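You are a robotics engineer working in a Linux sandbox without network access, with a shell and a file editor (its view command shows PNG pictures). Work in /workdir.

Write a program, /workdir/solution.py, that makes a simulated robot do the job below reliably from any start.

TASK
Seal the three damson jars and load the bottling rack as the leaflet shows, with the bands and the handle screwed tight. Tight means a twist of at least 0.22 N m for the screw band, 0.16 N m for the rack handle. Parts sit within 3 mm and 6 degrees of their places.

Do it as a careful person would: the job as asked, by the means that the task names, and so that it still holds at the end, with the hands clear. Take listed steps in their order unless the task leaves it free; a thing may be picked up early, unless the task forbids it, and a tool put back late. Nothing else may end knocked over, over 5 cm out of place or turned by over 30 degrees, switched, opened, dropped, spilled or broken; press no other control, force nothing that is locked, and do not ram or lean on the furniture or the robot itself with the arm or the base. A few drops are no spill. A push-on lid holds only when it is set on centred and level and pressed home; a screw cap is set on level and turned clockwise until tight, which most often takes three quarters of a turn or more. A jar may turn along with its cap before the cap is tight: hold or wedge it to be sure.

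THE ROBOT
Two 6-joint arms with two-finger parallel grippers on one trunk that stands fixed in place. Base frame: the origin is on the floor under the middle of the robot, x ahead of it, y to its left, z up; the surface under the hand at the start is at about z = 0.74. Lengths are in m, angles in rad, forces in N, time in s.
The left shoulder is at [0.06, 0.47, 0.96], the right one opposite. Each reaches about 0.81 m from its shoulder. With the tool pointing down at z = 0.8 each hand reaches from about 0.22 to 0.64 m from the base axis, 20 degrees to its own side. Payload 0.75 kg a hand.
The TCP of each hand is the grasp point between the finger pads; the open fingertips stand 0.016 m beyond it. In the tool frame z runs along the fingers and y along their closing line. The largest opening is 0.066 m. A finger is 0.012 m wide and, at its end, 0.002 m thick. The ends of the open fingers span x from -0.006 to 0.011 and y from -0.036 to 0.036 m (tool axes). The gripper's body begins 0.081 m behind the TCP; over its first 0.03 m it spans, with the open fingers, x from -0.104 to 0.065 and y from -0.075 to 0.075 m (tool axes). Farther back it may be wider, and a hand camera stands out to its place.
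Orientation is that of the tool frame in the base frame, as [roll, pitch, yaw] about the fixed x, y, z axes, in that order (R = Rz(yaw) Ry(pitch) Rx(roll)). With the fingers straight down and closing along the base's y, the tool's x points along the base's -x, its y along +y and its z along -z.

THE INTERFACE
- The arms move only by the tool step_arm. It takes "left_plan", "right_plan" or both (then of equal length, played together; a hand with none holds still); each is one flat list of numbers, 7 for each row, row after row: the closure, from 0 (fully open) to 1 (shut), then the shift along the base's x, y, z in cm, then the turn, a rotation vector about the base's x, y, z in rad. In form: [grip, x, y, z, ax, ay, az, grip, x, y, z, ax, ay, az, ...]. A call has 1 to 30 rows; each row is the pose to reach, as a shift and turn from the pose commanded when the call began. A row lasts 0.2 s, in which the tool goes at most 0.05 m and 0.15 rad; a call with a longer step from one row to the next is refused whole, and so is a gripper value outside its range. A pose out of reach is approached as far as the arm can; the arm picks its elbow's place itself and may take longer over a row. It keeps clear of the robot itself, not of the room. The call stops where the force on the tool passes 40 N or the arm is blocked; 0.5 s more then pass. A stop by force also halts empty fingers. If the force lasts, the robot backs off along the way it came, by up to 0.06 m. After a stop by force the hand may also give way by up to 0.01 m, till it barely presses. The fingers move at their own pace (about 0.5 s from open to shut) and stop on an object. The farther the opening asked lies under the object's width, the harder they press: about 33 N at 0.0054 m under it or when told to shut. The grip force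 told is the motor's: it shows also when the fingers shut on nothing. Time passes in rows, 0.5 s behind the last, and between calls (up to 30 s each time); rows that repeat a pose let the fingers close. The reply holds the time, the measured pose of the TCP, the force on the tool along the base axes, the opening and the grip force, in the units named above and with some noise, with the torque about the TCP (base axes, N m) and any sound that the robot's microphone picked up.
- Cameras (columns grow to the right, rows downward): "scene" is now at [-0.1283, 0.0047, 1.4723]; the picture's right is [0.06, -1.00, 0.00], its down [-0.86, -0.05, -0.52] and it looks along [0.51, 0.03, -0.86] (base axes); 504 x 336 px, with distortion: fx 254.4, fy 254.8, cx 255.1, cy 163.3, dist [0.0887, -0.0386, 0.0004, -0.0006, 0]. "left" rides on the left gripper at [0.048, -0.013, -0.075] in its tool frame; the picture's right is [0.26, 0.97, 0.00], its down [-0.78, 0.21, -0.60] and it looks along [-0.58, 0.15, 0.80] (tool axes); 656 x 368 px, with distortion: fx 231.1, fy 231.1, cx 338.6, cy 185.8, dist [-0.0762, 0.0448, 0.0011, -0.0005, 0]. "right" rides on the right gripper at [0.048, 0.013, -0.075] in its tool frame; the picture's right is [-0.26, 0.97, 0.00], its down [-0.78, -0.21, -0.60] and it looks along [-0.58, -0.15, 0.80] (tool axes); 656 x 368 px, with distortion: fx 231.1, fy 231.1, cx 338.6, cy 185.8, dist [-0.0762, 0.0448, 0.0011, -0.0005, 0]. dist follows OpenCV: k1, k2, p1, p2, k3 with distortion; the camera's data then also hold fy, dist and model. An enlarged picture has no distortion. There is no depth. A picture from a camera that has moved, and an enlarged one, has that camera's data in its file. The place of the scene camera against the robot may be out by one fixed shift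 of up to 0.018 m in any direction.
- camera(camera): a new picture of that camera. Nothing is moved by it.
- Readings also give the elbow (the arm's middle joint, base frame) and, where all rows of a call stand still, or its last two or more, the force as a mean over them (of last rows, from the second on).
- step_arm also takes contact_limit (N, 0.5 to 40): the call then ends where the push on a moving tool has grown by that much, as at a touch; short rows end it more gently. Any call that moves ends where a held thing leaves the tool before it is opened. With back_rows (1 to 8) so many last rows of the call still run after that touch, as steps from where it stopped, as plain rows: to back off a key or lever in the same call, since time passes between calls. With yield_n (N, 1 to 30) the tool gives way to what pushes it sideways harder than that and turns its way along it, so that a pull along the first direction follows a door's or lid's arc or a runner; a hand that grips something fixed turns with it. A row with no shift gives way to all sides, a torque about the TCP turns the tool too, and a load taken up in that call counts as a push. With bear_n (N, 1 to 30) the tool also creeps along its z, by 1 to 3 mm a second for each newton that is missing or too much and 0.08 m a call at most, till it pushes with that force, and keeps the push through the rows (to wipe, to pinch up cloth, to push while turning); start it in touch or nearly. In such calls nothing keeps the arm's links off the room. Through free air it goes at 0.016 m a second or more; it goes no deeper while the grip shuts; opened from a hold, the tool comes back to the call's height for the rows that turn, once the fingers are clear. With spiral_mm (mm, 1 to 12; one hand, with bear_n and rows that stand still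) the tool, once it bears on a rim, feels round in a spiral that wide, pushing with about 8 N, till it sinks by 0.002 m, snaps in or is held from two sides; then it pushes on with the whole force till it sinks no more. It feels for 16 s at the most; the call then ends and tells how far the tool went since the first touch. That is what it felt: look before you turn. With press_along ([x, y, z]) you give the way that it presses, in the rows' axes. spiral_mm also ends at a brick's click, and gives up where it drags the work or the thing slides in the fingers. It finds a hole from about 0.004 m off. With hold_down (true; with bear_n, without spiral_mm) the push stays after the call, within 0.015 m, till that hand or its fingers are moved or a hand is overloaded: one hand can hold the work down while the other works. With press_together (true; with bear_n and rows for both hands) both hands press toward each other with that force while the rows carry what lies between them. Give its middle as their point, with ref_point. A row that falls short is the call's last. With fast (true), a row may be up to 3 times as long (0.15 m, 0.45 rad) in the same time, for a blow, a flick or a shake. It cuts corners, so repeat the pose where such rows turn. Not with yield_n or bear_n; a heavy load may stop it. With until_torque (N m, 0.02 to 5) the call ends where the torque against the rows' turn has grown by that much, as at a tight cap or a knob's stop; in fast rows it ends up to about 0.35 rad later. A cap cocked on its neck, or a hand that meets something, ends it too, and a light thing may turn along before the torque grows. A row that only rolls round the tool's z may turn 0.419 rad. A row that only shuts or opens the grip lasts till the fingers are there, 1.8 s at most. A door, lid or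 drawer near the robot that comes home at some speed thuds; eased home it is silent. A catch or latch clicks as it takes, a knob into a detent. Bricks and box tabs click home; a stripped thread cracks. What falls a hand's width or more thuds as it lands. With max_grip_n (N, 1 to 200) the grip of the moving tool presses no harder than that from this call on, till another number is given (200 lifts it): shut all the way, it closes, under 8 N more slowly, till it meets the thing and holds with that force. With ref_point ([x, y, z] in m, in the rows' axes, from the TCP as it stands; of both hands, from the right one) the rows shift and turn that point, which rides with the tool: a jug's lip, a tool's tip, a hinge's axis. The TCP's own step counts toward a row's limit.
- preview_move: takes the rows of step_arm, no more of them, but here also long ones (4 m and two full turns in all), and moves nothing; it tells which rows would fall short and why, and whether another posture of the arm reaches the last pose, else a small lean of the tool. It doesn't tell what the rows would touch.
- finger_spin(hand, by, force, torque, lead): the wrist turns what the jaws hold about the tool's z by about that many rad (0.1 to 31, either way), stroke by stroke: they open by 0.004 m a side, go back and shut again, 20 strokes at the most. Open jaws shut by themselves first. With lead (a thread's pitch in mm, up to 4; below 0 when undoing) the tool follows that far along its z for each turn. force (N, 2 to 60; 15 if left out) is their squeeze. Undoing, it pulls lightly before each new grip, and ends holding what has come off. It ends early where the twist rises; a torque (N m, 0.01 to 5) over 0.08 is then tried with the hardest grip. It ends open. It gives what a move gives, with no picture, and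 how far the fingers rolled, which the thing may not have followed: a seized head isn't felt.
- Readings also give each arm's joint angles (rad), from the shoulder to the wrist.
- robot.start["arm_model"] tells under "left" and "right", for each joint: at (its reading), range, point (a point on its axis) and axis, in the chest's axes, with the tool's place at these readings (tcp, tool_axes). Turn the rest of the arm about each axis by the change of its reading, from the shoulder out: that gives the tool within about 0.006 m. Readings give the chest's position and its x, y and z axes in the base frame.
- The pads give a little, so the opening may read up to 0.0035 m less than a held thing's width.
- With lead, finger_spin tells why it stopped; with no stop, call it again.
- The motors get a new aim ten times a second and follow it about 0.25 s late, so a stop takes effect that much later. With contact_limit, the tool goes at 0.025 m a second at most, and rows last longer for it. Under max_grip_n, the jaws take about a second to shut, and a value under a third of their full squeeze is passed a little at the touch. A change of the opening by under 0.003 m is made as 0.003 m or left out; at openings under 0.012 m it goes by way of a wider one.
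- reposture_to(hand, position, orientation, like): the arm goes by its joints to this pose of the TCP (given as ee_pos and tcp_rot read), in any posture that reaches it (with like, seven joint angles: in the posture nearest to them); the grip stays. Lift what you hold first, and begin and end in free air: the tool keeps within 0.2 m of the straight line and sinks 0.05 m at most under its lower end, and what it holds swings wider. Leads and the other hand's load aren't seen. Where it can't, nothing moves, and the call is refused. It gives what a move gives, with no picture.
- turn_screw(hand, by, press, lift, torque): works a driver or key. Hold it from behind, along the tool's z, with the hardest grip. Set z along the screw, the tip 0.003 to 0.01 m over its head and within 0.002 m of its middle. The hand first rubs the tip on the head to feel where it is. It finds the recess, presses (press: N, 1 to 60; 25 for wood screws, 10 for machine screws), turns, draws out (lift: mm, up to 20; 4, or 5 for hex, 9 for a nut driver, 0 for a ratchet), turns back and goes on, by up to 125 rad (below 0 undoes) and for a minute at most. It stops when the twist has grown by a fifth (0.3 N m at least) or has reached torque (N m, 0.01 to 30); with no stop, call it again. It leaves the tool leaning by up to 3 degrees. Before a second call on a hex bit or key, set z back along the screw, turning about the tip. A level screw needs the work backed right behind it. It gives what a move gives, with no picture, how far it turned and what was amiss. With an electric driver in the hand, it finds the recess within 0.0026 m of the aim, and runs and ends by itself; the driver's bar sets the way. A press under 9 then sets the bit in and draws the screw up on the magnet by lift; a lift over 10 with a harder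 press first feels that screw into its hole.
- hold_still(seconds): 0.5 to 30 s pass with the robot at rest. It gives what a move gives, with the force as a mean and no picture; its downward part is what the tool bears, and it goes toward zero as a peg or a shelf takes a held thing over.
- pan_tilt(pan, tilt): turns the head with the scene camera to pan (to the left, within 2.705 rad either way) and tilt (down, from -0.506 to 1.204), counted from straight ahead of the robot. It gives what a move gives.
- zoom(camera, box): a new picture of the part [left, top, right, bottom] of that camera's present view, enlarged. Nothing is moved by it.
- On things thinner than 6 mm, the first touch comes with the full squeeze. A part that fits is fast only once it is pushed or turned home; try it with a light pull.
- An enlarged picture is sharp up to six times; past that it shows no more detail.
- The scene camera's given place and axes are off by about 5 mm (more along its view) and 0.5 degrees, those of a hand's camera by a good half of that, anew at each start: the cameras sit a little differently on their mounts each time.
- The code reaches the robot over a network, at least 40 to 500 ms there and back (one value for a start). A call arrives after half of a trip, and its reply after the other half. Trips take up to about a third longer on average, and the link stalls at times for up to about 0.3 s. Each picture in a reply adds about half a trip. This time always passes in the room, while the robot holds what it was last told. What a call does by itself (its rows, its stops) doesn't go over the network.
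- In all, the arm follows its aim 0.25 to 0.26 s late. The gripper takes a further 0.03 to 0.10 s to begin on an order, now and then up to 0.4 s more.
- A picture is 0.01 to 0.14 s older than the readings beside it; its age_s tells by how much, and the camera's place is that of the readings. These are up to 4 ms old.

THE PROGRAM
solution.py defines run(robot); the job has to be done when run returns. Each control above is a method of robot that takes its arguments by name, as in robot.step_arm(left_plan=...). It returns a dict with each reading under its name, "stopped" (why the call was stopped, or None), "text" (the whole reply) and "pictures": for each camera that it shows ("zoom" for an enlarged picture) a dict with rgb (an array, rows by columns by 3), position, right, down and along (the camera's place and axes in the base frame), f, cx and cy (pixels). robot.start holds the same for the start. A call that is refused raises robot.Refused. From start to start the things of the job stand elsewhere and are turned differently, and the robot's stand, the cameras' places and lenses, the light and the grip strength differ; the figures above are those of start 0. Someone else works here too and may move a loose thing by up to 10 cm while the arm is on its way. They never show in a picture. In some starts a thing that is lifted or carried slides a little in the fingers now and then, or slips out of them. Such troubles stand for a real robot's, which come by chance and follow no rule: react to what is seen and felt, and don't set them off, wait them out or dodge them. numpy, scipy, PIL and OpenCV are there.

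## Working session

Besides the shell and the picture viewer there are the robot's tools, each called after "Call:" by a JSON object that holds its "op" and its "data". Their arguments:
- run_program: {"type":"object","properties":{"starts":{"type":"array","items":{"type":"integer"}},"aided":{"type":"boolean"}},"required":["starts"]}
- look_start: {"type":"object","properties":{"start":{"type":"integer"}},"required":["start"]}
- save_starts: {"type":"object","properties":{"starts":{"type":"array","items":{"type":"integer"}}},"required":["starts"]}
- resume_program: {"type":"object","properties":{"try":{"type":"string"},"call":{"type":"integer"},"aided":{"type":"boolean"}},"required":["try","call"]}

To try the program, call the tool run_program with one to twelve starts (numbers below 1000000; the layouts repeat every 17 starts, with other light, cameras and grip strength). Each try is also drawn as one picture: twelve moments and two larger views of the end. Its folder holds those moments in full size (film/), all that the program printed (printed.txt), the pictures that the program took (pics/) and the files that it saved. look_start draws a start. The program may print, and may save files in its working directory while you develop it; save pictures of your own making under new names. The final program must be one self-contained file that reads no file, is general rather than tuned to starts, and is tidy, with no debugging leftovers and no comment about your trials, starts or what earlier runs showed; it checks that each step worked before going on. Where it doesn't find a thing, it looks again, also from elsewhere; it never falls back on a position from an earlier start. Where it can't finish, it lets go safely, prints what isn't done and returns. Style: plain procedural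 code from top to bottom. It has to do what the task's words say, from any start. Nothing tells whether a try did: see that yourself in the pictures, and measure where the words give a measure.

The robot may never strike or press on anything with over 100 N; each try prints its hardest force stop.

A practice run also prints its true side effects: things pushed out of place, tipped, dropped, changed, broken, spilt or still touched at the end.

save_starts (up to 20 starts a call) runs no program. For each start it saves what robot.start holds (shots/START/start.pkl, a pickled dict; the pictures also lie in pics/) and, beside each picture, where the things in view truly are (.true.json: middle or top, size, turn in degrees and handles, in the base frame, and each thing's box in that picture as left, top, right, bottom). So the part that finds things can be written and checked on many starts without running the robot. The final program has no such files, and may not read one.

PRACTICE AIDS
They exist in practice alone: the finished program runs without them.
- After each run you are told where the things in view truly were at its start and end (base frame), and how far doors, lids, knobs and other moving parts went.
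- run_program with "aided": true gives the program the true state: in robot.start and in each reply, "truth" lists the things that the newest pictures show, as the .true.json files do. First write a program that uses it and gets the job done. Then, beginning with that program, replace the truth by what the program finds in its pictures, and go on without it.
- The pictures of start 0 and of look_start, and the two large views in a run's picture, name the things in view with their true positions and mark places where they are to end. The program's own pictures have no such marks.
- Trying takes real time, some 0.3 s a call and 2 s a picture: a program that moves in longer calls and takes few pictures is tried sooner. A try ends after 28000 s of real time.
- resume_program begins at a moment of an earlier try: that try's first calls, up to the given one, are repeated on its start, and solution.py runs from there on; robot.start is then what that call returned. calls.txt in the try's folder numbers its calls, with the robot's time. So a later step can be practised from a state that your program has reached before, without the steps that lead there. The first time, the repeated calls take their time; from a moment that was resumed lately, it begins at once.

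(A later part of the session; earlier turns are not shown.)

```bash
cd /workdir && cat dev/dbg.py; cat tmp/s7.py tmp/v5.py; python3 tmp/s7.py 040_start184 0 2000 | grep -n -i "handle" | head -5
```

```text
# ======== DEV ONLY ========
import pickle, time, traceback, os
np.set_printoptions(precision=1, suppress=True, linewidth=200)
DBG = {"n": 0, "calls": 0, "log": [], "views": [], "truth": None, "t0": time.time(), "fits": 0, "last": {}}
_print = print
def say(*a):
    with open("debug.txt", "a") as f: _print(f"[{DBG['calls']}]", *a, file=f)
def print(*a):
    import sys
    if sys.exc_info()[0]: say("TRACE", sys.exc_info()[0].__name__, [f"{t.name}:{t.lineno}" for t in traceback.extract_tb(sys.exc_info()[2]) if t.name != "g"])
    say("PRINT", *a); _print(f"[{DBG['calls']}]", *[str(x)[:150] for x in a], flush=True)
_order = order
def order(name, **k):
    r = _order(name, **k); DBG["calls"] += 1; DBG["last"] = r
    if r.get("truth") is not None:
        new = r["truth"]; DBG["truth"] = new + [t for t in DBG["truth"] or [] if not any(t["name"] == u["name"] and norm(np.subtract(t["centre"], u["centre"])) < 0.04 for u in new)][:40]; DBG["truth_now"] = new
        for t in r["truth"]: DBG.setdefault("all", {})[t["name"], tuple(np.round(t["centre"], 2))] = t
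    DBG["log"].append(dict(n=DBG["calls"], name=name, args=k, r={a: b for a, b in r.items() if a not in ("pictures", "text", "truth")},
                           arm={h: {a: np.copy(ARM[h].get(a)) for a in ("q", "aim", "sag", "band")} for h in ARM}))
    if r.get("stopped"): say("STOPPED", name, r["stopped"])
    for key in r:
        if "sound" in key or "reach" in key or "heard" in key: say("REPLY", key, r[key])
    return r
def keep_view(view):
    if "id" not in view:
        view["id"] = len(DBG["views"])
        DBG["views"].append(dict({k: view[k] for k in ("pose", "fx", "fy", "cx", "cy", "dist", "q", "tool") if k in view}, id=view["id"], call=DBG["calls"], truth=DBG.get("truth_now"), fits=[],
                                 jpg=cv2.imencode(".jpg", view["rgb"][..., ::-1], [1, 96, cv2.IMWRITE_JPEG_SAMPLING_FACTOR, 0x111111])[1], mask=np.packbits(view["mask"]), shape=view["mask"].shape))
    return DBG["views"][view["id"]]
_hand_view = hand_view
def hand_view(hand, points=None):
    v = _hand_view(hand, points); keep_view(v).update(hand=hand, width=ARM[hand]["width"]); return v
_align = align
def align(views, parts, spread, search=0.0, covers=(), reach=0.001, roll=0.0):
    o = dict(roll=roll); f = _align(views, parts, spread, search, covers, reach, roll)
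    if DBG.get("quiet"): return f
    c = middle(*parts[0])
    keep_view(views[0])["fits"].append(dict(parts=parts, spread=spread, search=search, covers=list(covers), reach=reach, o=o, fit=f, now=[(k, moved(p, c, f["motion"])) for k, p in parts]))
    if parts[0][0] != "rack" or f["good"] < 0.6 or "table" in WORLD: say(f"  fit v{views[0]['id']} {parts[0][0]} good {f['good']:.2f} n {f['count']} motion", f["motion"] * 1e3, "at", f["centre"] * 1e3)
    return f
_solve = solve_errors
def solve_errors(s):
    r = _solve(s)
    if len(s) % 7 == 0: say("  solve", r, WORLD["rack"]["pose"][0] * 1e3)
    return r
NAMES = {"bottling rack": "rack", "damson jar": "jar", "rubber ring": "ring", "glass lid": "lid", "screw band": "band", "rack handle": "handle", "bottling thermometer": "thermometer"}
def truth_near(kind, p):
    T = [t for t in DBG["truth"] or [] if NAMES.get(t["name"]) == kind]
    if not T: return None
    t = min(T, key=lambda t: norm(np.array(t["centre"]) - p)); return (np.array(t["centre"]) * 1e3).round(1).tolist(), t["yaw"], t["tilt"]
def finish():
    if "lens" in ARM.get("left", {}): snap("end")
    pickle.dump(dict(log=DBG["log"], views=DBG["views"], arm={h: {k: v for k, v in a.items() if k != "lens"} for h, a in ARM.items()}, world={k: v for k, v in WORLD.items() if k != "robot"}, extra=DBG.get("extra"), all=DBG.get("all")), open("log.pkl", "wb"))
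    print("done", "".join(p["kind"][0].upper() if p.get("tight") else p["kind"][0] for p in WORLD["parts"][1:] if p.get("done")), "t", DBG["last"].get("t"), "real", round(time.time() - DBG["t0"]), "cpu", round(time.process_time()), "pictures", len(DBG["views"]))
def snap(name):
    arm = {h: dict(a, lens={k: (np.zeros(v.shape[:2] + (0,)) if k == "rgb" else v) for k, v in a["lens"].items() if k in ("rgb", "mask", "pose", "fx", "fy", "cx", "cy", "dist")}) for h, a in ARM.items()}
    pickle.dump((arm, {k: v for k, v in WORLD.items() if k != "robot"}, DBG["calls"]), open(f"snap_{name}.pkl", "wb")); say("snap", name)
def restore(robot):
    import base64
    arm, world, DBG["calls"] = pickle.loads(base64.b64decode(SNAP)); ARM.update(arm); WORLD.update(world, robot=robot); WORLD.setdefault("mishaps", []); take_readings(robot.start)
def guarded(f):
    def run(robot):
        try: f(robot)
        except Exception as e: print("CRASH", repr(e), [f"{t.name}:{t.lineno}" for t in traceback.extract_tb(e.__traceback__)[-5:]])
        finish()
    return run

def quietly(f):
    def g(*a, **k):
        q = DBG.get("quiet"); DBG["quiet"] = True
        try: return f(*a, **k)
        finally: DBG["quiet"] = q
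    return g
_candidates = quietly(candidates)
def candidates(view, kind):
    F = _candidates(view, kind); d = keep_view(view); seen = []
    for f in F:
        if all(norm(f["centre"] - g["centre"]) > 0.025 for g in seen) and len(seen) < COUNT.get(kind, 1) + 1: seen.append(f)
    d["fits"] += [dict(parts=[(kind, f["pose"])], now=[(kind, f["pose"])], covers=[], fit=f) for f in seen]
    say(f"  cand v{d['id']} {kind}", " ".join(f"{f['quality']:.2f}@{(f['centre'] * 1e3).round().astype(int).tolist()}" for f in seen)); return F
_inspect = inspect; _quality = quality
def inspect(part):
    best = []
    def q(views, kind, fit, covers): best.append((_quality(views, kind, fit, covers), len(best), fit, views, covers)); return best[-1][0]
    globals()["quality"] = q
    try: ok = quietly(_inspect)(part)
    finally: globals()["quality"] = _quality
    if best:
        s, _, f, views, covers = max(best)
        for v in views: keep_view(v)["fits"].append(dict(parts=[(part["kind"], f["pose"])], now=[(part["kind"], f["pose"])], covers=covers, fit=f))
        say(f"  inspect v{views[0]['id']} {part['kind']} {ok}", [round(float(b[0]), 2) for b in best], show(part))
    return ok
def show(part):
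    k = part["kind"]; m = middle(k, part["pose"]); t = truth_near(k, m - WORLD.get("d", 0))
    return f"{k} {(m * 1e3).round().astype(int).tolist()} tilt {np.degrees(angle(part['pose'][1][:, 2], UP)):.0f}" + (f" err {((m - WORLD.get('d', 0)) * 1e3 - t[0]).round(1).tolist()} t{t[2]}" if t else "")
_bearings = get_bearings
def get_bearings():
    _bearings(); t = truth_near("rack", np.zeros(3))
    if t: WORLD["d"] = np.r_[WORLD["rack"]["pose"][0][:2] - np.array(t[0][:2]) / 1e3, 0]
    say("bearings", WORLD.get("d", np.zeros(3)) * 1e3, "head", (compose(WORLD["head error"], WORLD["rack"]["pose"])[0] - WORLD["rack"]["pose"][0]) * 1e3, turn_of(WORLD["head error"][1]) * 1e3)

def wrap(name, before=None, after=None):
    f = globals()[name]
    def g(*a, **k):
        if before: before(*a, **k)
        r = f(*a, **k)
        if after: after(r, *a, **k)
        return r
    globals()[name] = g
def mark(*a, **k): DBG["snaps"] = DBG.get("snaps", 0) + 1; snap(f"{DBG['calls']}")
def truth_of(kind, p):
    T = [t for t in DBG.get("truth_now") or [] if NAMES.get(t["name"]) == kind and norm(np.array(t["centre"]) - p) < 0.06]
    t = min(T, key=lambda t: norm(np.array(t["centre"]) - p)) if T else None
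    return f"{kind}:{(np.array(t['centre']) * 1e3).round().astype(int).tolist()} y{t['yaw']:.0f} t{t['tilt']}" if t else ""
def truths(part): return truth_of(part["kind"], middle(part["kind"], part["pose"])) + " " + (truth_of("jar", part["pose"][0] - 0.04 * UP) if part["kind"] in FLAT else "")
wrap("next_move", mark, lambda r, kind: say("PLAN", show(r[0]), r[1][0], "lean", round(np.degrees(grips(r[0]["kind"])[r[1][1]]["lean"])), "w", grips(r[0]["kind"])[r[1][1]]["width"], "->", r[2] if isinstance(r[2], int) else (r[2][0] * 1e3, r[2][1][:, 2])))
wrap("grasp", None, lambda r, hand, part, grip, tool, force: say("gripped", show(part), "width", ARM[hand]["width"], "force", DBG["last"][hand + "_grasp_force"], "off", (r[0] + r[1] @ grip["pad"] - compose(facing(part["pose"], grip, r), (grip["pad"], EYE))[0]) * 1e3, "moved", (tool_pose(hand)[0] - r[0]) * 1e3))
wrap("height_over", None, lambda r, hand, seat: say("  over", (compose(tool_pose(hand), ARM[hand]["held"]["grip"])[0] - seat[0]) * 1e3))
wrap("settle", None, lambda r, hand, pose, point, slack, *a: slack[0] < 0.001 and say("  settled %.1f" % r, (compose(tool_pose(hand), (point, EYE))[0] - compose(pose, (point, EYE))[0]) * 1e3))
wrap("sits", None, lambda r, hand, part, place: say("SITS", r, part["kind"], (part["pose"][0] - seat_of(part["kind"], place)[0]) * 1e3, "tilt %.1f" % np.degrees(angle(part["pose"][1][:, 2], UP)), truths(part)))
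wrap("twist", None, lambda r, reply, hand, axis: say("  twist %.2f" % r, "roll lag %.0f" % ((ARM[hand]["aim"] - ARM[hand]["q"])[5] * 1e3), "z %.1f" % (tool_pose(hand)[0][2] * 1e3), "w", ARM[hand]["width"], *[truth_of(k, tool_pose(hand)[0] - dz * UP) for k, dz in (("band", 0), ("jar", .05), ("handle", .05), ("rack", .11))]))
wrap("strokes", mark, lambda r, part: say("STROKE", r[0][0], round(np.degrees(r[0][1]["lean"])), round(np.degrees(STROKE_STEP * (len(r[0][2]) - 1)))))
wrap("wrench_stance", None, lambda r, part: say("WRENCH", r[0], round(np.degrees(r[1]["lean"])), "toward %.2f" % (r[3] * rz(-0.3) @ r[2][1][:, 1] @ ((WORLD["rack"]["pose"][0] - part["pose"][0]) * [1, 1, 0]) / 0.0662)))
wrap("shows", None, lambda r, view, kind, place: say("SHOWS", r, kind, place, "v", view.get("id")))
wrap("gone", None, lambda r, view, part: r and say("GONE", show(part)))
wrap("close_in", None, lambda r, *a: r > 2.5 and say("  closed in %.1f" % r))
wrap("run_down", None, lambda r, part, most: say("RAN", round(np.degrees(r[0])), r[1]))
wrap("tighten", None, lambda r, part: say("TIGHT", r))
wrap("draw_in", lambda hand: ARM[hand]["weight"] > 1 and say("  load %.1f" % (1e3 * shoulder_load(hand, ARM[hand]["q"], ARM[hand]["weight"]))), lambda r, hand: r and say("DRAWN IN", tool_pose(hand)[0] * 1e3, truth_of("jar", tool_pose(hand)[0] - 0.06 * UP)))
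wrap("centre_ring", lambda *a: (mark(), say("CENTRE RING")))
wrap("survey", lambda wary: say("SURVEY", wary), lambda r, wary: say("surveyed, missing", {k: missing(k) for k in COUNT if missing(k)}))
wrap("search_table", None, lambda r, wary: say("searched, missing", {k: missing(k) for k in COUNT if missing(k)}))
if os.path.exists("debug.txt"): os.remove("debug.txt")
import re,sys
run,a,b=sys.argv[1],int(sys.argv[2]),int(sys.argv[3]); cur=''
for l in open(f'runs/{run}/debug.txt'):
    m=re.match(r'\[(\d+)\] +(.*)',l)
    if not m or not a<=int(m[1])<=b: continue
    t=re.sub(' +',' ',m[2]).replace('[ ','[')
    f=re.match(r'fit (v\d+) (\w+|held band) good (\S+) n \d+ motion \[(.*?)\] at \[(.*)\]',t)
    if f:
        if 'over' in cur: print(cur); cur=''
        cur+=f"{f[1]} {f[2][:2]} {f[3]} "+(f"@{f[5]} " if f[2]=='rack' else '')
    elif t.startswith('over'): cur+=('over ' if 'over' not in cur else '')+t[5:]
    elif t.startswith(('PRINT','SITS','PLAN','gripped')): print(cur) if cur else 0; cur=''; print(m[1],t[:130])
print(cur)
# v5.py RUN id,id,... [size] : whole views with fits
exec(open('/workdir/dev/vis.py').read())
ims=[];lab=[]; size=int(sys.argv[-1]) if sys.argv[-1].isdigit() and len(sys.argv)%2==0 else 520
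for run,ids in zip(sys.argv[1::2],sys.argv[2::2]):
  L=loadlog(findrun(run))
  for i in map(int,ids.split(',')):
    d=L['views'][i]; v=mkview(d); im=((v['rgb']/255.)**.75*255); im[v['mask']]+=(0,0,25); im=np.clip(im,0,255).astype(np.uint8); k=size/im.shape[1]; im=cv2.resize(im,None,fx=k,fy=k,interpolation=cv2.INTER_CUBIC if k>1 else cv2.INTER_AREA)
    for j,f in enumerate(d['fits']):
        for kind,pose in f['now']:
            p=seen_edges(v,kind,pose,f['covers'])[1]
            for u in ((p+.5)*k)[in_view(v,p)].astype(int): cv2.circle(im,(int(u[0]),int(u[1])),int(size>700),[(0,255,255),(255,255,0),(255,0,255)][j%3],-1)
    ims.append(im); lab.append(f"v{i} "+" ".join(f"{f['parts'][0][0]} {f['fit']['good']:.2f}" for f in d['fits']))
sheet(ims,cols=min(len(ims),1600//size),labels=lab)
52:383 PLAN handle [311, -295, 757] tilt 89 err [3.3, -0.5, 1.2] t89 right lean -90 w 0.034 -> (array([310. , -214.5, 754.1]), array([0.,
54:393 gripped handle [312, -295, 757] tilt 90 err [3.5, -0.7, 1.1] t89 width 0.0322 force 32.8 off [0. 0.4 -0.3] moved [-0.1 -0.3 -0. ]
126:935 PLAN handle [312, -148, 757] tilt 89 err [2.3, -1.0, 0.5] t88 right lean 65 w 0.034 -> (array([290., 0., 740.]), array([0., 0., 1.
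128:946 gripped handle [312, -148, 757] tilt 89 err [1.9, -0.7, 0.6] t88 width 0.0322 force 33.1 off [-0.1 0.2 0.6] moved [0.2 0.1 0.1]
130:955 PLAN handle [287, 8, 809] tilt 1 err [0.3, -0.7, 1.6] t0 left lean 20 w 0.034 -> 3
```

```bash
cd /workdir && python3 tmp/s7.py 040_start184 380 1400 | cut -c1-230 | head -130
```

```text
v71 ra 0.73 @457.8 40.5 757.7 v71 li 0.89 
383 SITS True lid [2.4 0.9 0.7] tilt 0.6 lid:[428, 92, 836] y6 t0 jar:[427, 91, 790] y57 t0
383 PLAN handle [311, -295, 757] tilt 89 err [3.3, -0.5, 1.2] t89 right lean -90 w 0.034 -> (array([310. , -214.5, 754.1]), array([0.,
v72 ha 0.68 v73 ha 0.60 
393 gripped handle [312, -295, 757] tilt 90 err [3.5, -0.7, 1.1] t89 width 0.0322 force 32.8 off [0. 0.4 -0.3] moved [-0.1 -0.3 -0. ]
v74 ha 0.71 v75 ha 0.77 
402 PLAN lid [331, -322, 745] tilt 0 err [1.8, -1.4, -0.5] t0 right lean 35 w 0.052 -> 2
v76 li 0.86 v77 li 0.90 
413 gripped lid [332, -322, 746] tilt 1 err [3.7, -0.9, 0.8] t0 width 0.0508 force 22.4 off [-0.4 0.2 0.5] moved [0.1 0.1 0.1]
v78 li 0.89 v78 ra 0.79 @458.3 41.3 757.2 v78 ri 0.55 over [0.5 0.4 9.7][-0.6 -0.4 1.1][1. 1.9 6.4]
v79 li 0.89 v79 ra 0.76 @458.7 41.4 756.5 v79 ri 0.51 over [0.9 0.5 11.3][-0.3 -0.4 2.9][1. 1. 1.4]
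v80 li 0.98 v81 ra 0.84 @458.6 41.4 757.2 v81 li 0.89 
450 SITS True lid [-0.6 0.8 1.4] tilt 0.7 lid:[532, 49, 836] y150 t0 jar:[531, 48, 790] y-43 t0
450 PLAN band [387, 430, 752] tilt 0 err [-3.6, 1.2, 0.6] t0 left lean 24 w 0.06 -> 2
v82 ba 0.64 v83 ba 0.74 
462 gripped band [387, 430, 752] tilt 1 err [-4.6, 1.8, 0.4] t0 width 0.058 force 32.7 off [-0.7 -0.2 -0.5] moved [-0. -0.1 -0.1]
v84 he 0.86 v84 ra 0.91 @457.6 40. 758.2 v84 li 0.93 over [0.4 -0.1 21.8][0.1 0.2 16.6][0.3 0. 14. ]
v85 he 0.82 v85 ra 0.86 @458.3 40.3 758.5 v85 li 0.91 over [0.5 -0.7 22.7][-1.6 1. 13. ][-2.6 1.2 10.2][2.2 -3.1 5.6][2.1 -3. 5.7][1.5 -0.2 5.4][1.6 -2.1 5.9][2.5 -3.6 5.8][1.6 -2.6 5.1][0. -1.1 5.1][1.2 -2.8 5.2]
v86 he 0.84 v86 ra 0.89 @458.3 39.9 757.9 v86 li 0.89 over [1.7 -0.7 21.5][2. -0.8 16.5][1.7 -0.4 16.3]
v87 he 0.86 v87 ra 0.91 @457.2 40.2 758.5 v87 li 0.91 over [0.9 0.4 23.2][-0.7 1.4 14.1][-1.7 1.9 10.2][2. -1.1 5.8][1.5 -0.9 5.4][0.6 -0.1 5. ][0.4 0.1 5.1][2.5 -2.6 6. ][1.3 -1.2 5.2][0.5 -1. 5. ][0.9 -1.9 5.3]
v88 he 0.82 v88 ra 0.93 @457.2 40.2 758.6 v88 li 0.92 over [-0.6 -0.5 22.4][-1.7 0. 13.9][-1.8 0.1 10.2][0.5 -1.1 4. ][1.2 -1.8 4.4][-1.6 1.7 2.3]
v89 he 0.83 v90 ra 0.88 @457.3 40.6 758.3 v90 ba 0.76 v90 ba 0.75 
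531 SITS True band [2.5 -0.5 -1. ] tilt 0.3 band:[533, 47, 836] y-100 t0 jar:[533, 47, 790] y-37 t0
v91 ba 0.83 v92 ba 0.85 
541 gripped band [526, 49, 837] tilt 0 err [0.7, -0.5, -0.1] t0 width 0.0584 force 32.6 off [-0.5 1.4 -0.1] moved [0.8 -0.8 1.6]
v93 ba 0.78 v94 ba 0.88 
559 gripped band [525, 51, 836] tilt 0 err [1.1, 1.1, 0.2] t1 width 0.0584 force 33.0 off [-0. 0.4 -0.5] moved [-0.3 -0.6 0.7]
v95 ba 0.80 v96 ba 0.93 
575 gripped band [525, 50, 835] tilt 1 err [0.7, -0.6, 0.1] t1 width 0.0582 force 33.3 off [0.1 1.3 0.1] moved [0.1 -0.3 0.2]
v97 ba 0.77 v98 ba 0.95 
593 gripped band [525, 51, 834] tilt 1 err [0.1, 0.8, 0.7] t0 width 0.0582 force 33.0 off [-0.2 0.1 -0.6] moved [0.4 -0.4 0.4]
v99 ba 0.80 v100 ba 0.90 
613 gripped band [525, 51, 833] tilt 1 err [1.1, 1.1, 0.7] t0 width 0.0582 force 32.9 off [0.3 -0.1 0.5] moved [-0.1 0.1 -0.1]
v101 ba 0.78 v102 ba 0.94 
629 gripped band [524, 51, 832] tilt 0 err [0.9, 1.2, 0.3] t0 width 0.0582 force 32.8 off [0.9 0.1 -0.9] moved [-1.3 -0.1 -1.1]
v103 ba 0.81 v104 ba 0.90 
646 gripped band [523, 51, 832] tilt 0 err [-0.8, -0.2, 0.8] t0 width 0.0584 force 33.2 off [0. -1. -0.4] moved [0.2 0.2 -0.1]
v105 ra 0.71 @457.8 40.5 757.9 v105 ba 0.76 v105 ba 0.75 
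664 SITS True band [0.2 -0.9 -5.4] tilt 0.1 band:[532, 46, 831] y-26 t0 jar:[532, 46, 790] y136 t0
664 PLAN band [639, 67, 752] tilt 0 err [-1.2, 1.8, 0.7] t0 left lean 55 w 0.06 -> (array([270., 160., 740.]), array([0., 0., 1.]))
v106 ba 0.81 v107 ba 0.54 
675 gripped band [640, 64, 754] tilt 1 err [-2.1, -1.8, 1.7] t0 width 0.0575 force 32.6 off [0.4 0.4 -0.3] moved [0.8 -0.4 1.1]
v108 he 0.81 v109 ba 0.67 
685 PLAN band [270, 154, 752] tilt 1 err [-2.6, 0.1, 1.4] t0 left lean 24 w 0.06 -> 1
v110 ba 0.55 v111 ba 0.76 
695 gripped band [270, 154, 752] tilt 1 err [-2.8, 3.3, -0.1] t0 width 0.0575 force 33.4 off [-0.2 -0.6 0.1] moved [0.2 0.1 -0.2]
v112 he 0.83 v112 ra 0.81 @457.5 41.1 757.1 v112 li 0.86 over [0.4 -1. 22.3][-1. 0.5 12.2][-1.5 1. 9.3][1.6 -2.6 5.4][2.1 -2.4 5.1][0.7 -0.2 4.9][-0.5 -0.9 0.1]
v113 he 0.86 v114 ra 0.69 @458.2 41. 756.4 v114 ba 0.78 v114 ba 0.78 
713 SITS True band [-0.8 -1.1 0.7] tilt 0.7 band:[441, -24, 836] y167 t0 jar:[441, -24, 790] y-19 t0
v115 ba 0.76 v116 ba 0.78 
729 gripped band [434, -22, 838] tilt 1 err [1.5, -0.2, 1.4] t0 width 0.0577 force 32.9 off [-0.5 -0.9 -1. ] moved [-0. 0.2 0.1]
v117 ba 0.76 v118 ba 0.78 
749 gripped band [433, -22, 837] tilt 1 err [0.5, -0.0, 1.6] t0 width 0.0584 force 32.4 off [0.4 0.3 0.9] moved [-0.5 -0.1 -0.5]
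v119 ba 0.79 v120 ba 0.77 
769 gripped band [433, -22, 835] tilt 1 err [1.2, -0.1, 1.5] t0 width 0.0582 force 33.0 off [-0.5 -0.5 -0.6] moved [0.1 0.1 0.2]
v121 ba 0.81 v122 ba 0.77 
785 gripped band [433, -21, 833] tilt 1 err [0.6, 0.2, 1.4] t0 width 0.0577 force 33.3 off [-0.6 -0.3 -0.2] moved [0.1 -0.5 -0.6]
v123 ba 0.81 v124 ba 0.85 
804 gripped band [432, -20, 832] tilt 0 err [-0.5, 0.7, 1.4] t0 width 0.0575 force 33.4 off [0.1 -0.1 -0.3] moved [0.1 0.2 0.2]
v125 ra 0.70 @457.6 40.9 757.3 v125 ba 0.86 
819 SITS True band [0.8 1. -4.6] tilt 0.5 band:[442, -22, 831] y-127 t0 jar:[442, -22, 790] y160 t0
819 PLAN band [492, 534, 752] tilt 0 err [-4.0, 1.8, 0.7] t0 left lean 12 w 0.06 -> 0
v126 ba 0.68 v127 ba 0.67 
828 gripped band [493, 534, 752] tilt 1 err [-2.0, 2.0, 0.5] t0 width 0.058 force 32.8 off [-0.7 -0.2 0.7] moved [0.4 -0.1 0.2]
v128 he 0.72 v128 ra 0.80 @457.4 41.3 757.4 v128 li 0.89 over [0.9 -1. 22.9][-0.3 -0.1 15. ][-1.6 1.4 7.9][1.2 -2.3 6.2][2. -2.7 6.4][1.4 -2.5 6.2][0.6 -2.7 6.4][2.4 -4.1 6.2][1.7 -3.4 5.9][0.9 -2.8 5.7][1.7 -4.6 6.4]
v129 he 0.70 v129 he 0.70 v129 he 0.38 v129 he 0.33 v129 he 0.37 v129 he 0.34 v129 he 0.37 v129 ra 0.83 @457.9 40.8 757.8 v129 li 0.83 over [0.8 -1. 22.3][-1.2 0.8 14.2][-2.4 1.3 10.7][-0.4 -0.3 0.2]
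v130 he 0.83 v131 ra 0.81 @458. 41.3 757.6 v131 ba 0.75 v131 ba 0.75 
862 SITS True band [1.3 -0.5 0.3] tilt 0.9 band:[427, 91, 836] y99 t0 jar:[427, 91, 790] y59 t0
v132 ba 0.89 v133 ba 0.91 
872 gripped band [418, 93, 837] tilt 1 err [-0.1, 2.1, 0.3] t0 width 0.0584 force 32.7 off [-0.8 -0.5 -0.5] moved [0.8 0.2 0.3]
v134 ba 0.90 v135 ba 0.90 
896 gripped band [416, 93, 834] tilt 1 err [0.2, 0.8, 0.4] t0 width 0.0575 force 33.2 off [-0. -0. 0.7] moved [0. 0.9 -0.3]
v136 ba 0.94 v137 ba 0.88 
919 gripped band [416, 93, 832] tilt 0 err [-0.9, 1.0, 0.2] t0 width 0.0575 force 32.8 off [0.2 -1. 1. ] moved [0. 0.5 0. ]
v138 ra 0.81 @457.7 41.3 757.2 v138 ba 0.86 
935 SITS True band [0.1 -0.9 -4.5] tilt 0.3 band:[426, 90, 831] y169 t0 jar:[426, 90, 790] y-135 t0
935 PLAN handle [312, -148, 757] tilt 89 err [2.3, -1.0, 0.5] t88 right lean 65 w 0.034 -> (array([290., 0., 740.]), array([0., 0., 1.
v139 ha 0.70 v140 ha 0.74 
946 gripped handle [312, -148, 757] tilt 89 err [1.9, -0.7, 0.6] t88 width 0.0322 force 33.1 off [-0.1 0.2 0.6] moved [0.2 0.1 0.1]
v141 ha 0.77 v142 ha 0.81 
955 PLAN handle [287, 8, 809] tilt 1 err [0.3, -0.7, 1.6] t0 left lean 20 w 0.034 -> 3
v143 ha 0.71 v144 ha 0.72 
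964 gripped handle [287, 9, 808] tilt 0 err [-0.4, -0.1, -0.5] t1 width 0.0334 force 32.8 off [-0.7 0.6 -0.1] moved [1. -0.7 0.5]
v145 ha 0.63 v145 ha 0.46 v145 ha 0.50 v145 ha 0.34 v145 ha 0.35 v145 ha 0.34 v145 ha 0.23 v145 ra 0.80 @457.9 40.9 757.6 v146 ha 0.66 v146 ra 0.74 @458.6 40.1 757.2 v147 ra 0.84 @458.5 40.1 757.  over [1.2 -1.3 15.3][-0.3 -1.1 11
v148 ha 0.69 v148 ra 0.79 @458.3 40.3 757.1 v149 ra 0.82 @458.2 40.5 757.1 over [0.8 -0.9 14.4][-0.6 -0.6 10.9][-0.6 -1.1 11. ]
v150 ha 0.72 v150 ra 0.80 @458.7 40.5 757.5 v151 ra 0.83 @458.5 40.6 757.3 over [1.7 -1.2 15.1][0.4 -0.6 10.6][0.6 -1.1 10.7]
v152 ha 0.68 v152 ra 0.79 @458.5 40.2 757.2 v153 ra 0.83 @458.3 40.4 757.2 over [1. -0.4 15.2][0.1 0.2 10.8][0.6 -0.3 10.8]
v154 ha 0.67 v154 ra 0.81 @458.5 40.5 757.2 v155 ra 0.84 @458.6 40.6 757.1 over [0.5 -1.1 15.8][-0.7 0.6 11.1][-1.4 0.4 11.5]
v156 ha 0.71 v156 ra 0.74 @458.5 40.5 757.2 v157 ra 0.86 @458.3 40.5 757.1 over [1.2 -2. 16. ][-0. -1.2 10.9][0.8 -1.9 11.2]
v158 ha 0.74 v158 ra 0.78 @458.6 40.3 757.5 v159 ra 0.82 @458.5 40.3 757.3 over [2.8 -1. 16. ][1.9 0.1 10.7][2.1 0.6 10.8]
v160 ha 0.74 v160 ra 0.82 @458.4 40.4 757.3 v161 ra 0.82 @458.4 40.5 757.2 over [0.8 1.1 14.6][0.1 1.4 11. ][1. 1.3 11. ]
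v162 ha 0.74 v162 ra 0.78 @458.3 40.4 757.2 v163 ra 0.82 @458.3 40.4 757.  over [1.6 0.2 15.7][0.5 1.6 11.1][0.6 1.3 11.6]
v164 ha 0.67 v164 ra 0.80 @458.5 40.4 757.2 v165 ra 0.91 @458.3 40.5 757.1 over [0.1 -0.2 15.7][-1.4 1.5 11.4][-0.7 1.3 10.8]
v166 ha 0.75 v166 ra 0.80 @458.5 40.2 757.1 v167 ra 0.83 @458.5 40.4 756.9 over [-0.2 -1. 15.2][-0.9 -0.2 11.2][-0.4 -0.8 11.2]
v168 ha 0.72 v168 ra 0.81 @458.6 40.5 757.2 v169 ra 0.84 @458.4 40.5 757.1 over [0.3 -2.1 15.8][-1.1 -1. 11. ][-1. -0.8 11. ]
v170 ha 0.72 v170 ra 0.78 @458.4 40.2 757.4 v171 ra 0.85 @458.4 40.2 757.2 over [0.8 -2. 13.7][1.1 -1.8 10.6][1.1 -2.6 10.6]
v172 ha 0.73 v172 ra 0.82 @458.4 40.2 757.3 v173 ra 0.85 @458.2 40.3 757.1 over [1.8 -2. 15.1][1.6 -1.2 11.2][1.5 -1.6 11.2]
1231 PRINT Trying again: the handle does not go into its place.
v174 ha 0.69 v175 ha 0.73 v176 ra 0.79 @458. 40.5 757.  v176 ha 0.84 v176 th 0.00 
1257 PLAN handle [293, -1, 808] tilt 0 err [0.0, -0.9, 0.6] t0 left lean 10 w 0.034 -> 3
v177 ha 0.75 v178 ha 0.71 
1267 gripped handle [293, 0, 808] tilt 0 err [-1.5, -1.0, -0.4] t1 width 0.0334 force 33.1 off [0.5 -0.2 0.8] moved [-0.3 0.1 0.1]
v179 ha 0.69 v179 ra 0.79 @458.3 40.5 757.6 v180 ha 0.69 v180 ra 0.79 @458.1 40.7 757.3 v181 ra 0.83 @458. 40.7 757.2 over [0.8 -0.8 14.5][-0. -0. 10.7][1.2 -0.6 10.4]
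v182 ha 0.75 v182 ra 0.81 @457.9 41.6 757.4 v183 ra 0.84 @458.2 41.1 757.2 over [2.3 -2.4 15.7][1.1 -1.1 12.2][1.6 -1.3 13. ]
v184 ha 0.66 v184 ra 0.76 @457.9 40.7 757.6 v185 ra 0.82 @457.9 40.8 757.4 over [1. -0.5 14.9][-0.2 0.7 10.2][-1.2 1.2 10.7]
v186 ha 0.69 v186 ra 0.82 @458.2 41.2 758.1 v187 ra 0.79 @458.2 41.1 757.8 over [0.9 -0.5 15.6][0.7 0.1 10. ][1.9 -1. 9.9]
v188 ha 0.69 v188 ra 0.77 @458.1 40.9 757.5 v189 ra 0.81 @458.1 40.9 757.3 over [0.2 -0.8 14. ][-0.4 -0.1 10.5][-0.6 0.3 10.4]
v190 ha 0.68 v190 ra 0.79 @458.2 40.7 757.4 v191 ra 0.83 @458.2 40.7 757.3 
```

```bash
cd /workdir && python3 tmp/v5.py 040_start184 149,157,165,181,185,191 520
```

```text
(no output)
```

View /workdir/tmp/a.png

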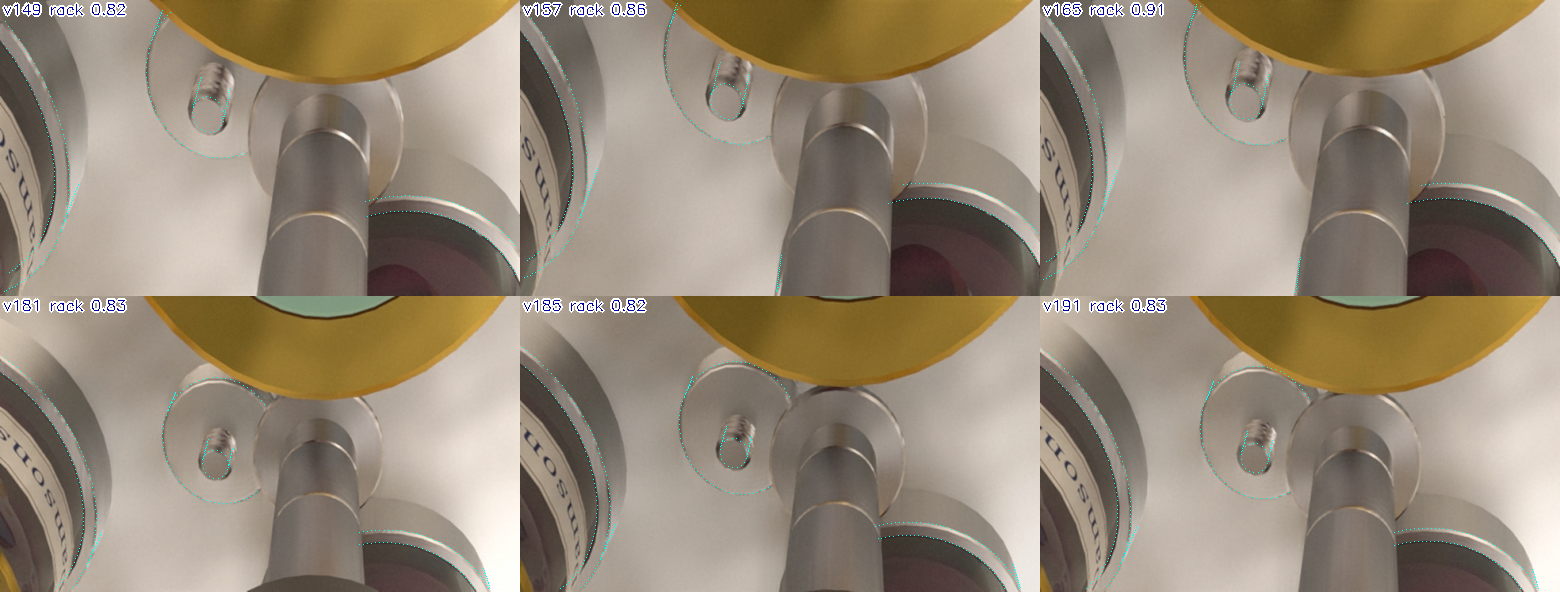

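```bash
cd /workdir && cat dev/vis.py && cat src/f_look.py
```

```text
import sys,pickle,glob,os
for f in sorted(glob.glob('/workdir/src/[a-y]_*.py')): exec(compile(open(f).read(),f,'exec'))
np.set_printoptions(precision=2,suppress=True,linewidth=200)
def overlay(view,parts,k=2,crop=True,covers=(),gamma=1.0,pad=25):
    im=cv2.resize(view['rgb'],None,fx=k,fy=k,interpolation=cv2.INTER_CUBIC); A=[]
    if gamma!=1: im=((im/255.)**gamma*255).astype(np.uint8)
    for i,(kind,pose) in enumerate(parts):
        P,p,n=seen_edges(view,kind,pose,covers); ok=in_view(view,p); A+=list(p[ok])
        for q,o in zip(p,ok): cv2.circle(im,(int((q[0]+.5)*k),int((q[1]+.5)*k)),1,[(0,255,255),(255,255,0),(255,0,255),(0,255,0)][i%4] if o else (90,90,255),-1)
    if crop and A:
        A=np.array(A); a=np.maximum(0,(A.min(0)-pad)*k).astype(int); b=((A.max(0)+pad)*k).astype(int); im=im[a[1]:b[1],a[0]:b[0]]
    return im
def sheet(ims,out='/workdir/tmp/a.png',cols=3,size=None,labels=None):
    if size: ims=[cv2.resize(i,None,fx=min(size[0]/i.shape[1],size[1]/i.shape[0]),fy=min(size[0]/i.shape[1],size[1]/i.shape[0]),interpolation=cv2.INTER_AREA) for i in ims]
    w=max(i.shape[1] for i in ims);h=max(i.shape[0] for i in ims)
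    W=np.zeros((h*((len(ims)+cols-1)//cols),w*cols,3),np.uint8)
    for j,im in enumerate(ims):
        W[(j//cols)*h:(j//cols)*h+im.shape[0],(j%cols)*w:(j%cols)*w+im.shape[1]]=im
        if labels: cv2.putText(W,str(labels[j]),((j%cols)*w+3,(j//cols)*h+14),0,0.5,(255,255,255),3); cv2.putText(W,str(labels[j]),((j%cols)*w+3,(j//cols)*h+14),0,0.5,(0,0,160),1)
    cv2.imwrite(out,W[...,::-1])
def loadlog(run): return pickle.load(open(f'/workdir/runs/{run}/log.pkl','rb'))
def mkview(d):
    rgb=cv2.imdecode(d['jpg'],1)[...,::-1].copy()
    v=dict(d,rgb=rgb,log=cv2.GaussianBlur(np.log(rgb.astype(np.float32)+20),(0,0),0.8),mask=np.unpackbits(d['mask'])[:d['shape'][0]*d['shape'][1]].reshape(d['shape'])>0)
    return v
def useworld(L): WORLD.update(L['world']); ARM.update(L['arm'])
def findrun(run):
    g=sorted(glob.glob(f'/workdir/runs/*{run}')); return os.path.basename(g[-1])
def crop(view,parts,covers=(),size=380,pad=20,gamma=0.8,dots=True,around=None):
    im=((view['rgb']/255.)**gamma*255); im[view['mask']]+=(0,0,25); im=np.clip(im,0,255).astype(np.uint8)
    pts=[seen_edges(view,k,pose,list(covers)+parts[:i]+parts[i+1:])[1] for i,(k,pose) in enumerate(parts)]; A=np.vstack(pts) if around is None else project(view,around); A=A[in_view(dict(view,mask=view['mask']&False),A)]
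    if not len(A): A=np.array([[0,0],im.shape[1::-1]])
    a=np.maximum(0,A.min(0)-pad).astype(int); b=np.minimum(im.shape[1::-1],A.max(0)+pad).astype(int)
    k=size/max(b-a); im=cv2.resize(im[a[1]:b[1],a[0]:b[0]],None,fx=k,fy=k,interpolation=cv2.INTER_CUBIC if k>1 else cv2.INTER_AREA)
    for i,p in enumerate(pts if dots else []):
        for u in ((p-a+.5)*k)[in_view(view,p)].astype(int): cv2.circle(im,(int(u[0]),int(u[1])),int(size>500),[(0,255,255),(255,255,0),(255,0,255)][i%3],-1)
    return im


# ---------------------------------------------------------------- looking with the hands' cameras

SIGHT = unit([-0.25, 0.0, 0.97])  # a line of sight, in the tool's axes, that passes well clear of the fingers


def hand_view(hand, points=None):
    """A picture from a hand's camera, enlarged to the points if any, with the camera's true pose and the fingers masked."""
    arm = ARM[hand]
    if points is None:
        view = read_view(order("camera", camera=hand)["pictures"][hand])
    else:
        box = zoom_box(dict(arm["lens"], pose=camera_pose(hand, arm["q"])), points)
        view = read_view(order("zoom", camera=hand, box=box)["pictures"]["zoom"])
    q = inverse(hand, compose(view["pose"], invert(arm["mount"])))
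    arm["q"] = view["q"] = q if q is not None and np.abs(q - arm["q"]).max() < 0.05 else arm["q"]
    view.update(pose=camera_pose(hand, view["q"]), tool=tool_pose(hand, view["q"]), hand=hand)
    mask_fingers(view, arm["width"])
    return view


def zoom_box(lens, points):
    """The part of a camera's picture, of the same proportions, that holds the points."""
    whole = np.array(lens["rgb"].shape[1::-1], float)
    pixels = np.clip(project(lens, points), 0, whole)
    half = whole / 2 * np.clip((np.ptp(pixels, axis=0) / whole).max(), 0.2, 1)
    centre = np.clip((pixels.min(0) + pixels.max(0)) / 2, half, whole - half)
    return np.r_[centre - half, centre + half].round().tolist()


def surroundings(kind, pose, margin):
    """Points around a part, a margin away from it."""
    points = carried(pose, part_spheres(kind))[:, :3]
    return np.vstack([points + margin * d for d in np.vstack([EYE, -EYE])])


def mask_fingers(view, width):
    mask = np.zeros(view["mask"].shape, np.uint8)
    p, R = view["tool"]
    for side in (-1, 1):
        for near, far in ((0, 15), (15, 30), (30, 44), (44, 52), (52, 64), (64, 75)):
            corners = np.array(finger_section(near, width, side) + finger_section(far, width, side))
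            corners[:, 0] *= np.where(corners[:, 2] < -0.03, 1.15, 1)
            pixels = np.clip(project(view, p + corners @ R.T), -4000, 4000).astype(np.int32)
            cv2.fillConvexPoly(mask, cv2.convexHull(pixels), 1)
    rim = int(0.006 * view["fx"]) + 2
    view["mask"] = cv2.dilate(mask, np.ones((2 * rim + 1, 2 * rim + 1), np.uint8)) > 0


def finger_edges(width):
    """Points on the fingers' outlines near their tips, with tangents and outward directions, in the tool's frame."""
    rows = []
    for s in (-1, 1):
        front, back = np.array([0.0071, s * width / 2, TIP]), np.array([-0.0026, s * width / 2, TIP])
        for start, along, outward, n in ((front, back - front, (0, -s, 1), 8),
                                         (front + [0, s * 0.0017, 0], (0.0042, s * 0.0079, -0.0196), (1, s, 1), 12),
                                         (back, (-0.0101, s * 0.0028, -0.0264), (-1, -s, 0), 12)):
            rows += [np.r_[start + np.array(along) * (i + 1) / (n + 1), unit(along), unit(outward)] for i in range(n)]
    return np.split(np.array(rows), 3, axis=1)


def calibrate_fingers(hand, views):
    """Find where the open fingers lie from the camera, which sits a little off its given place."""
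    arm, centre = ARM[hand], TIP * UP
    P, tangent, outward = finger_edges(arm["width"])
    views = [dict(view, pose=arm["mount"], mask=np.zeros_like(view["mask"])) for view in views]

    def edges_at(motion):
        p, R = moved((np.zeros(3), EYE), centre, motion)
        return [(view, -np.ones(3) / 3, p + P @ R.T) + image_edges(view, p + P @ R.T, tangent @ R.T, outward @ R.T)
                for view in views]

    fit = refine(edges_at, centre, [0.004] * 3 + [0.004] * 3, np.zeros(6), 0.006)
    if fit["good"] < 0.5:
        raise RuntimeError(f"the {hand} fingers are not seen")
    arm["fingers"] = compose(invert(arm["mount"]), moved((np.zeros(3), EYE), centre, fit["motion"]))


def viewpoints(hand, target, distance, height, tries=200):
    """Joint angles from which a hand's camera sees the target at this distance, the gripper staying this high."""
    random, found, spheres = np.random.default_rng(0), [], tool_spheres(hand)
    outward = np.arctan2(*(target - SHOULDER[hand])[1::-1])
    for veer, lean, spin in random.uniform([-0.7, -0.5, -1.6], [0.7, 0.8, 1.6], (tries, 3)):
        R = rz(outward + veer) @ ry(-lean) @ rz(spin) @ DOWN
        q = joints_for(hand, (target - R @ (distance * SIGHT + ARM[hand]["mount"][0]), R), 0.06)
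        if q is not None:
            around = arm_spheres(hand, q, spheres)
            if headroom(around) > height and gap(around) > 0.025:
                found.append(q)
    return found


def rack_sighting(hand, view, search):
    """The rack's pose in the camera's frame, with the weights (a 6 by 6 root of information) of its errors; or None."""
    fit = align([view], [("rack", WORLD["rack"]["pose"])], [0.03] * 3 + [0.08] * 3, search, reach=0.003,
                roll=0.1 if search > 0.02 else 0.0)
    if fit["good"] < 0.4 or fit["count"] < 80:
        return None
    axes = np.kron(np.eye(2), view["pose"][1])
    scatter = np.linalg.inv(axes.T @ fit["info"] @ axes + np.eye(6)) + np.diag([0.0003 ** 2] * 3 + [0.002 ** 2] * 3)
    return hand, view["q"], compose(invert(view["pose"]), fit["pose"]), np.linalg.cholesky(np.linalg.inv(scatter)).T


def solve_errors(sightings):
    """The arms' errors and the rack's place that explain all sightings best."""
    p, R = WORLD["rack"]["pose"]

    def unpack(x):
        errors = {hand: x[3 + 24 * i:27 + 24 * i] * ERROR_SPREAD for i, hand in enumerate(SIDE)}
        return errors, (p + [0.03 * x[0], 0.03 * x[1], 0], rz(0.2 * x[2]) @ R)

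    def misses(x):
        (errors, rack), out = unpack(x), [x]
        for hand, q, seen, weights in sightings:
            expected = compose(invert(camera_pose(hand, q, errors[hand])), rack)
            out.append(weights @ np.r_[middle("rack", expected) - middle("rack", seen),
                                       cv2.Rodrigues(expected[1] @ seen[1].T)[0].ravel()])
        return np.concatenate(out)

    start = np.concatenate([np.zeros(3)] + [ARM[hand]["errors"] / ERROR_SPREAD for hand in SIDE])
    best = least_squares(misses, start, max_nfev=4)
    best = least_squares(misses, best.x, loss="soft_l1", f_scale=2.0, max_nfev=6)
    errors, WORLD["rack"]["pose"] = unpack(best.x)
    for hand in SIDE:
        ARM[hand]["errors"] = errors[hand]
    return np.abs(best.fun[51:]).reshape(-1, 6).mean(1)


def calibrate_arm(hand, sightings):
    """Look at the rack from postures far apart and learn where the arm's camera and fingers truly are."""
    target, views, visited = middle("rack", WORLD["rack"]["pose"]), [], []
    choices = viewpoints(hand, target, 0.29, 0.14) + viewpoints(hand, target, 0.23, 0.125)
    for _ in range(min(12, len(choices))):
        seen = sum(sighting[0] == hand for sighting in sightings)
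        if seen == 7:
            break
        if seen:
            q = max(choices, key=lambda q: min(norm((q - other) * [3, 2, 2, 1, 1.5, 0.6]) for other in visited))
        else:
            q = sorted(choices, key=lambda q: abs(q[3]) + abs(q[5]) - q[4])[len(visited)]
        visited.append(q)
        travel(hand, q)
        view = hand_view(hand)
        views.append(view)
        if len(views) <= 3:
            calibrate_fingers(hand, views)
            view["tool"] = tool_pose(hand, view["q"])
            mask_fingers(view, ARM[hand]["width"])
        sighting = rack_sighting(hand, view, 0.05 if seen < 3 else 0.02)
        if sighting:
            sightings.append(sighting)
            solve_errors(sightings)
    if sum(sighting[0] == hand for sighting in sightings) < 4:
        raise RuntimeError(f"the {hand} camera does not find the rack")
    park(hand)


def table_grid(step, height=0.0):
    """Points over the part of the table that the arms can work on."""
    x, y = np.meshgrid(np.arange(0.19, 0.77, step), np.arange(-0.6, 0.69, step))
    return np.dstack([x, y, np.full_like(x, TABLE + height)])


def joined_view(camera, lens, points, times):
    """Enlarged pictures of all the points, put together into one; lens is a plain picture from that camera."""
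    whole, pixels = np.array(lens["rgb"].shape[1::-1], float), project(lens, points)
    pixels = pixels[((pixels > 0) & (pixels < whole)).all(1)]
    size, low, high = whole / times, pixels.min(0), pixels.max(0)
    counts, tiles = np.ceil((high - low) / (size - 5)).astype(int), []
    for cell in np.ndindex(*counts):
        corner = np.clip((low + high - size) / 2 + (cell - (counts - 1) / 2) * (size - 5), 0, whole - size)
        if ((pixels > corner + 3) & (pixels < corner + size - 3)).all(1).any():
            tiles.append(order("zoom", camera=camera, box=np.r_[corner, corner + size].tolist())["pictures"]["zoom"])
    f = times * lens["fx"]
    spans = [(np.array([[0, 0], tile["rgb"].shape[1::-1]]) - [tile["cx"], tile["cy"]]) * f / tile["f"] for tile in tiles]
    centre = -np.min(spans, axis=(0, 1))
    cols, rows = (np.max(spans, axis=(0, 1)) + centre).astype(int)
    rgb, filled = np.zeros((rows, cols, 3), np.uint8), np.zeros((rows, cols), bool)
    for tile, span in zip(tiles, spans):
        warp = np.column_stack([np.eye(2) * f / tile["f"], span[0] + centre])
        inside = cv2.warpAffine(np.ones(tile["rgb"].shape[:2], np.float32), warp, (cols, rows)) > 0.999
        laid, shared = cv2.warpAffine(np.asarray(tile["rgb"]), warp, (cols, rows)), inside & filled
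        gain = (rgb[shared].sum(0) + 1.0) / (laid[shared].sum(0) + 1.0)
        rgb[inside] = np.minimum(gain * laid[inside], 255)
        filled |= inside
    view = read_view(dict(tiles[-1], rgb=rgb, f=f, fy=f, cx=centre[0], cy=centre[1]))
    view["mask"] = cv2.dilate(np.uint8(~filled), np.ones((9, 9), np.uint8)) > 0
    return view


def scene_view():
    """The whole table, enlarged, from the head."""
    for hand in SIDE:
        park(hand)
    lens = read_view(order("camera", camera="scene")["pictures"]["scene"])
    return joined_view("scene", lens, np.vstack([*table_grid(0.02), *table_grid(0.02, 0.11)]), 5)
```

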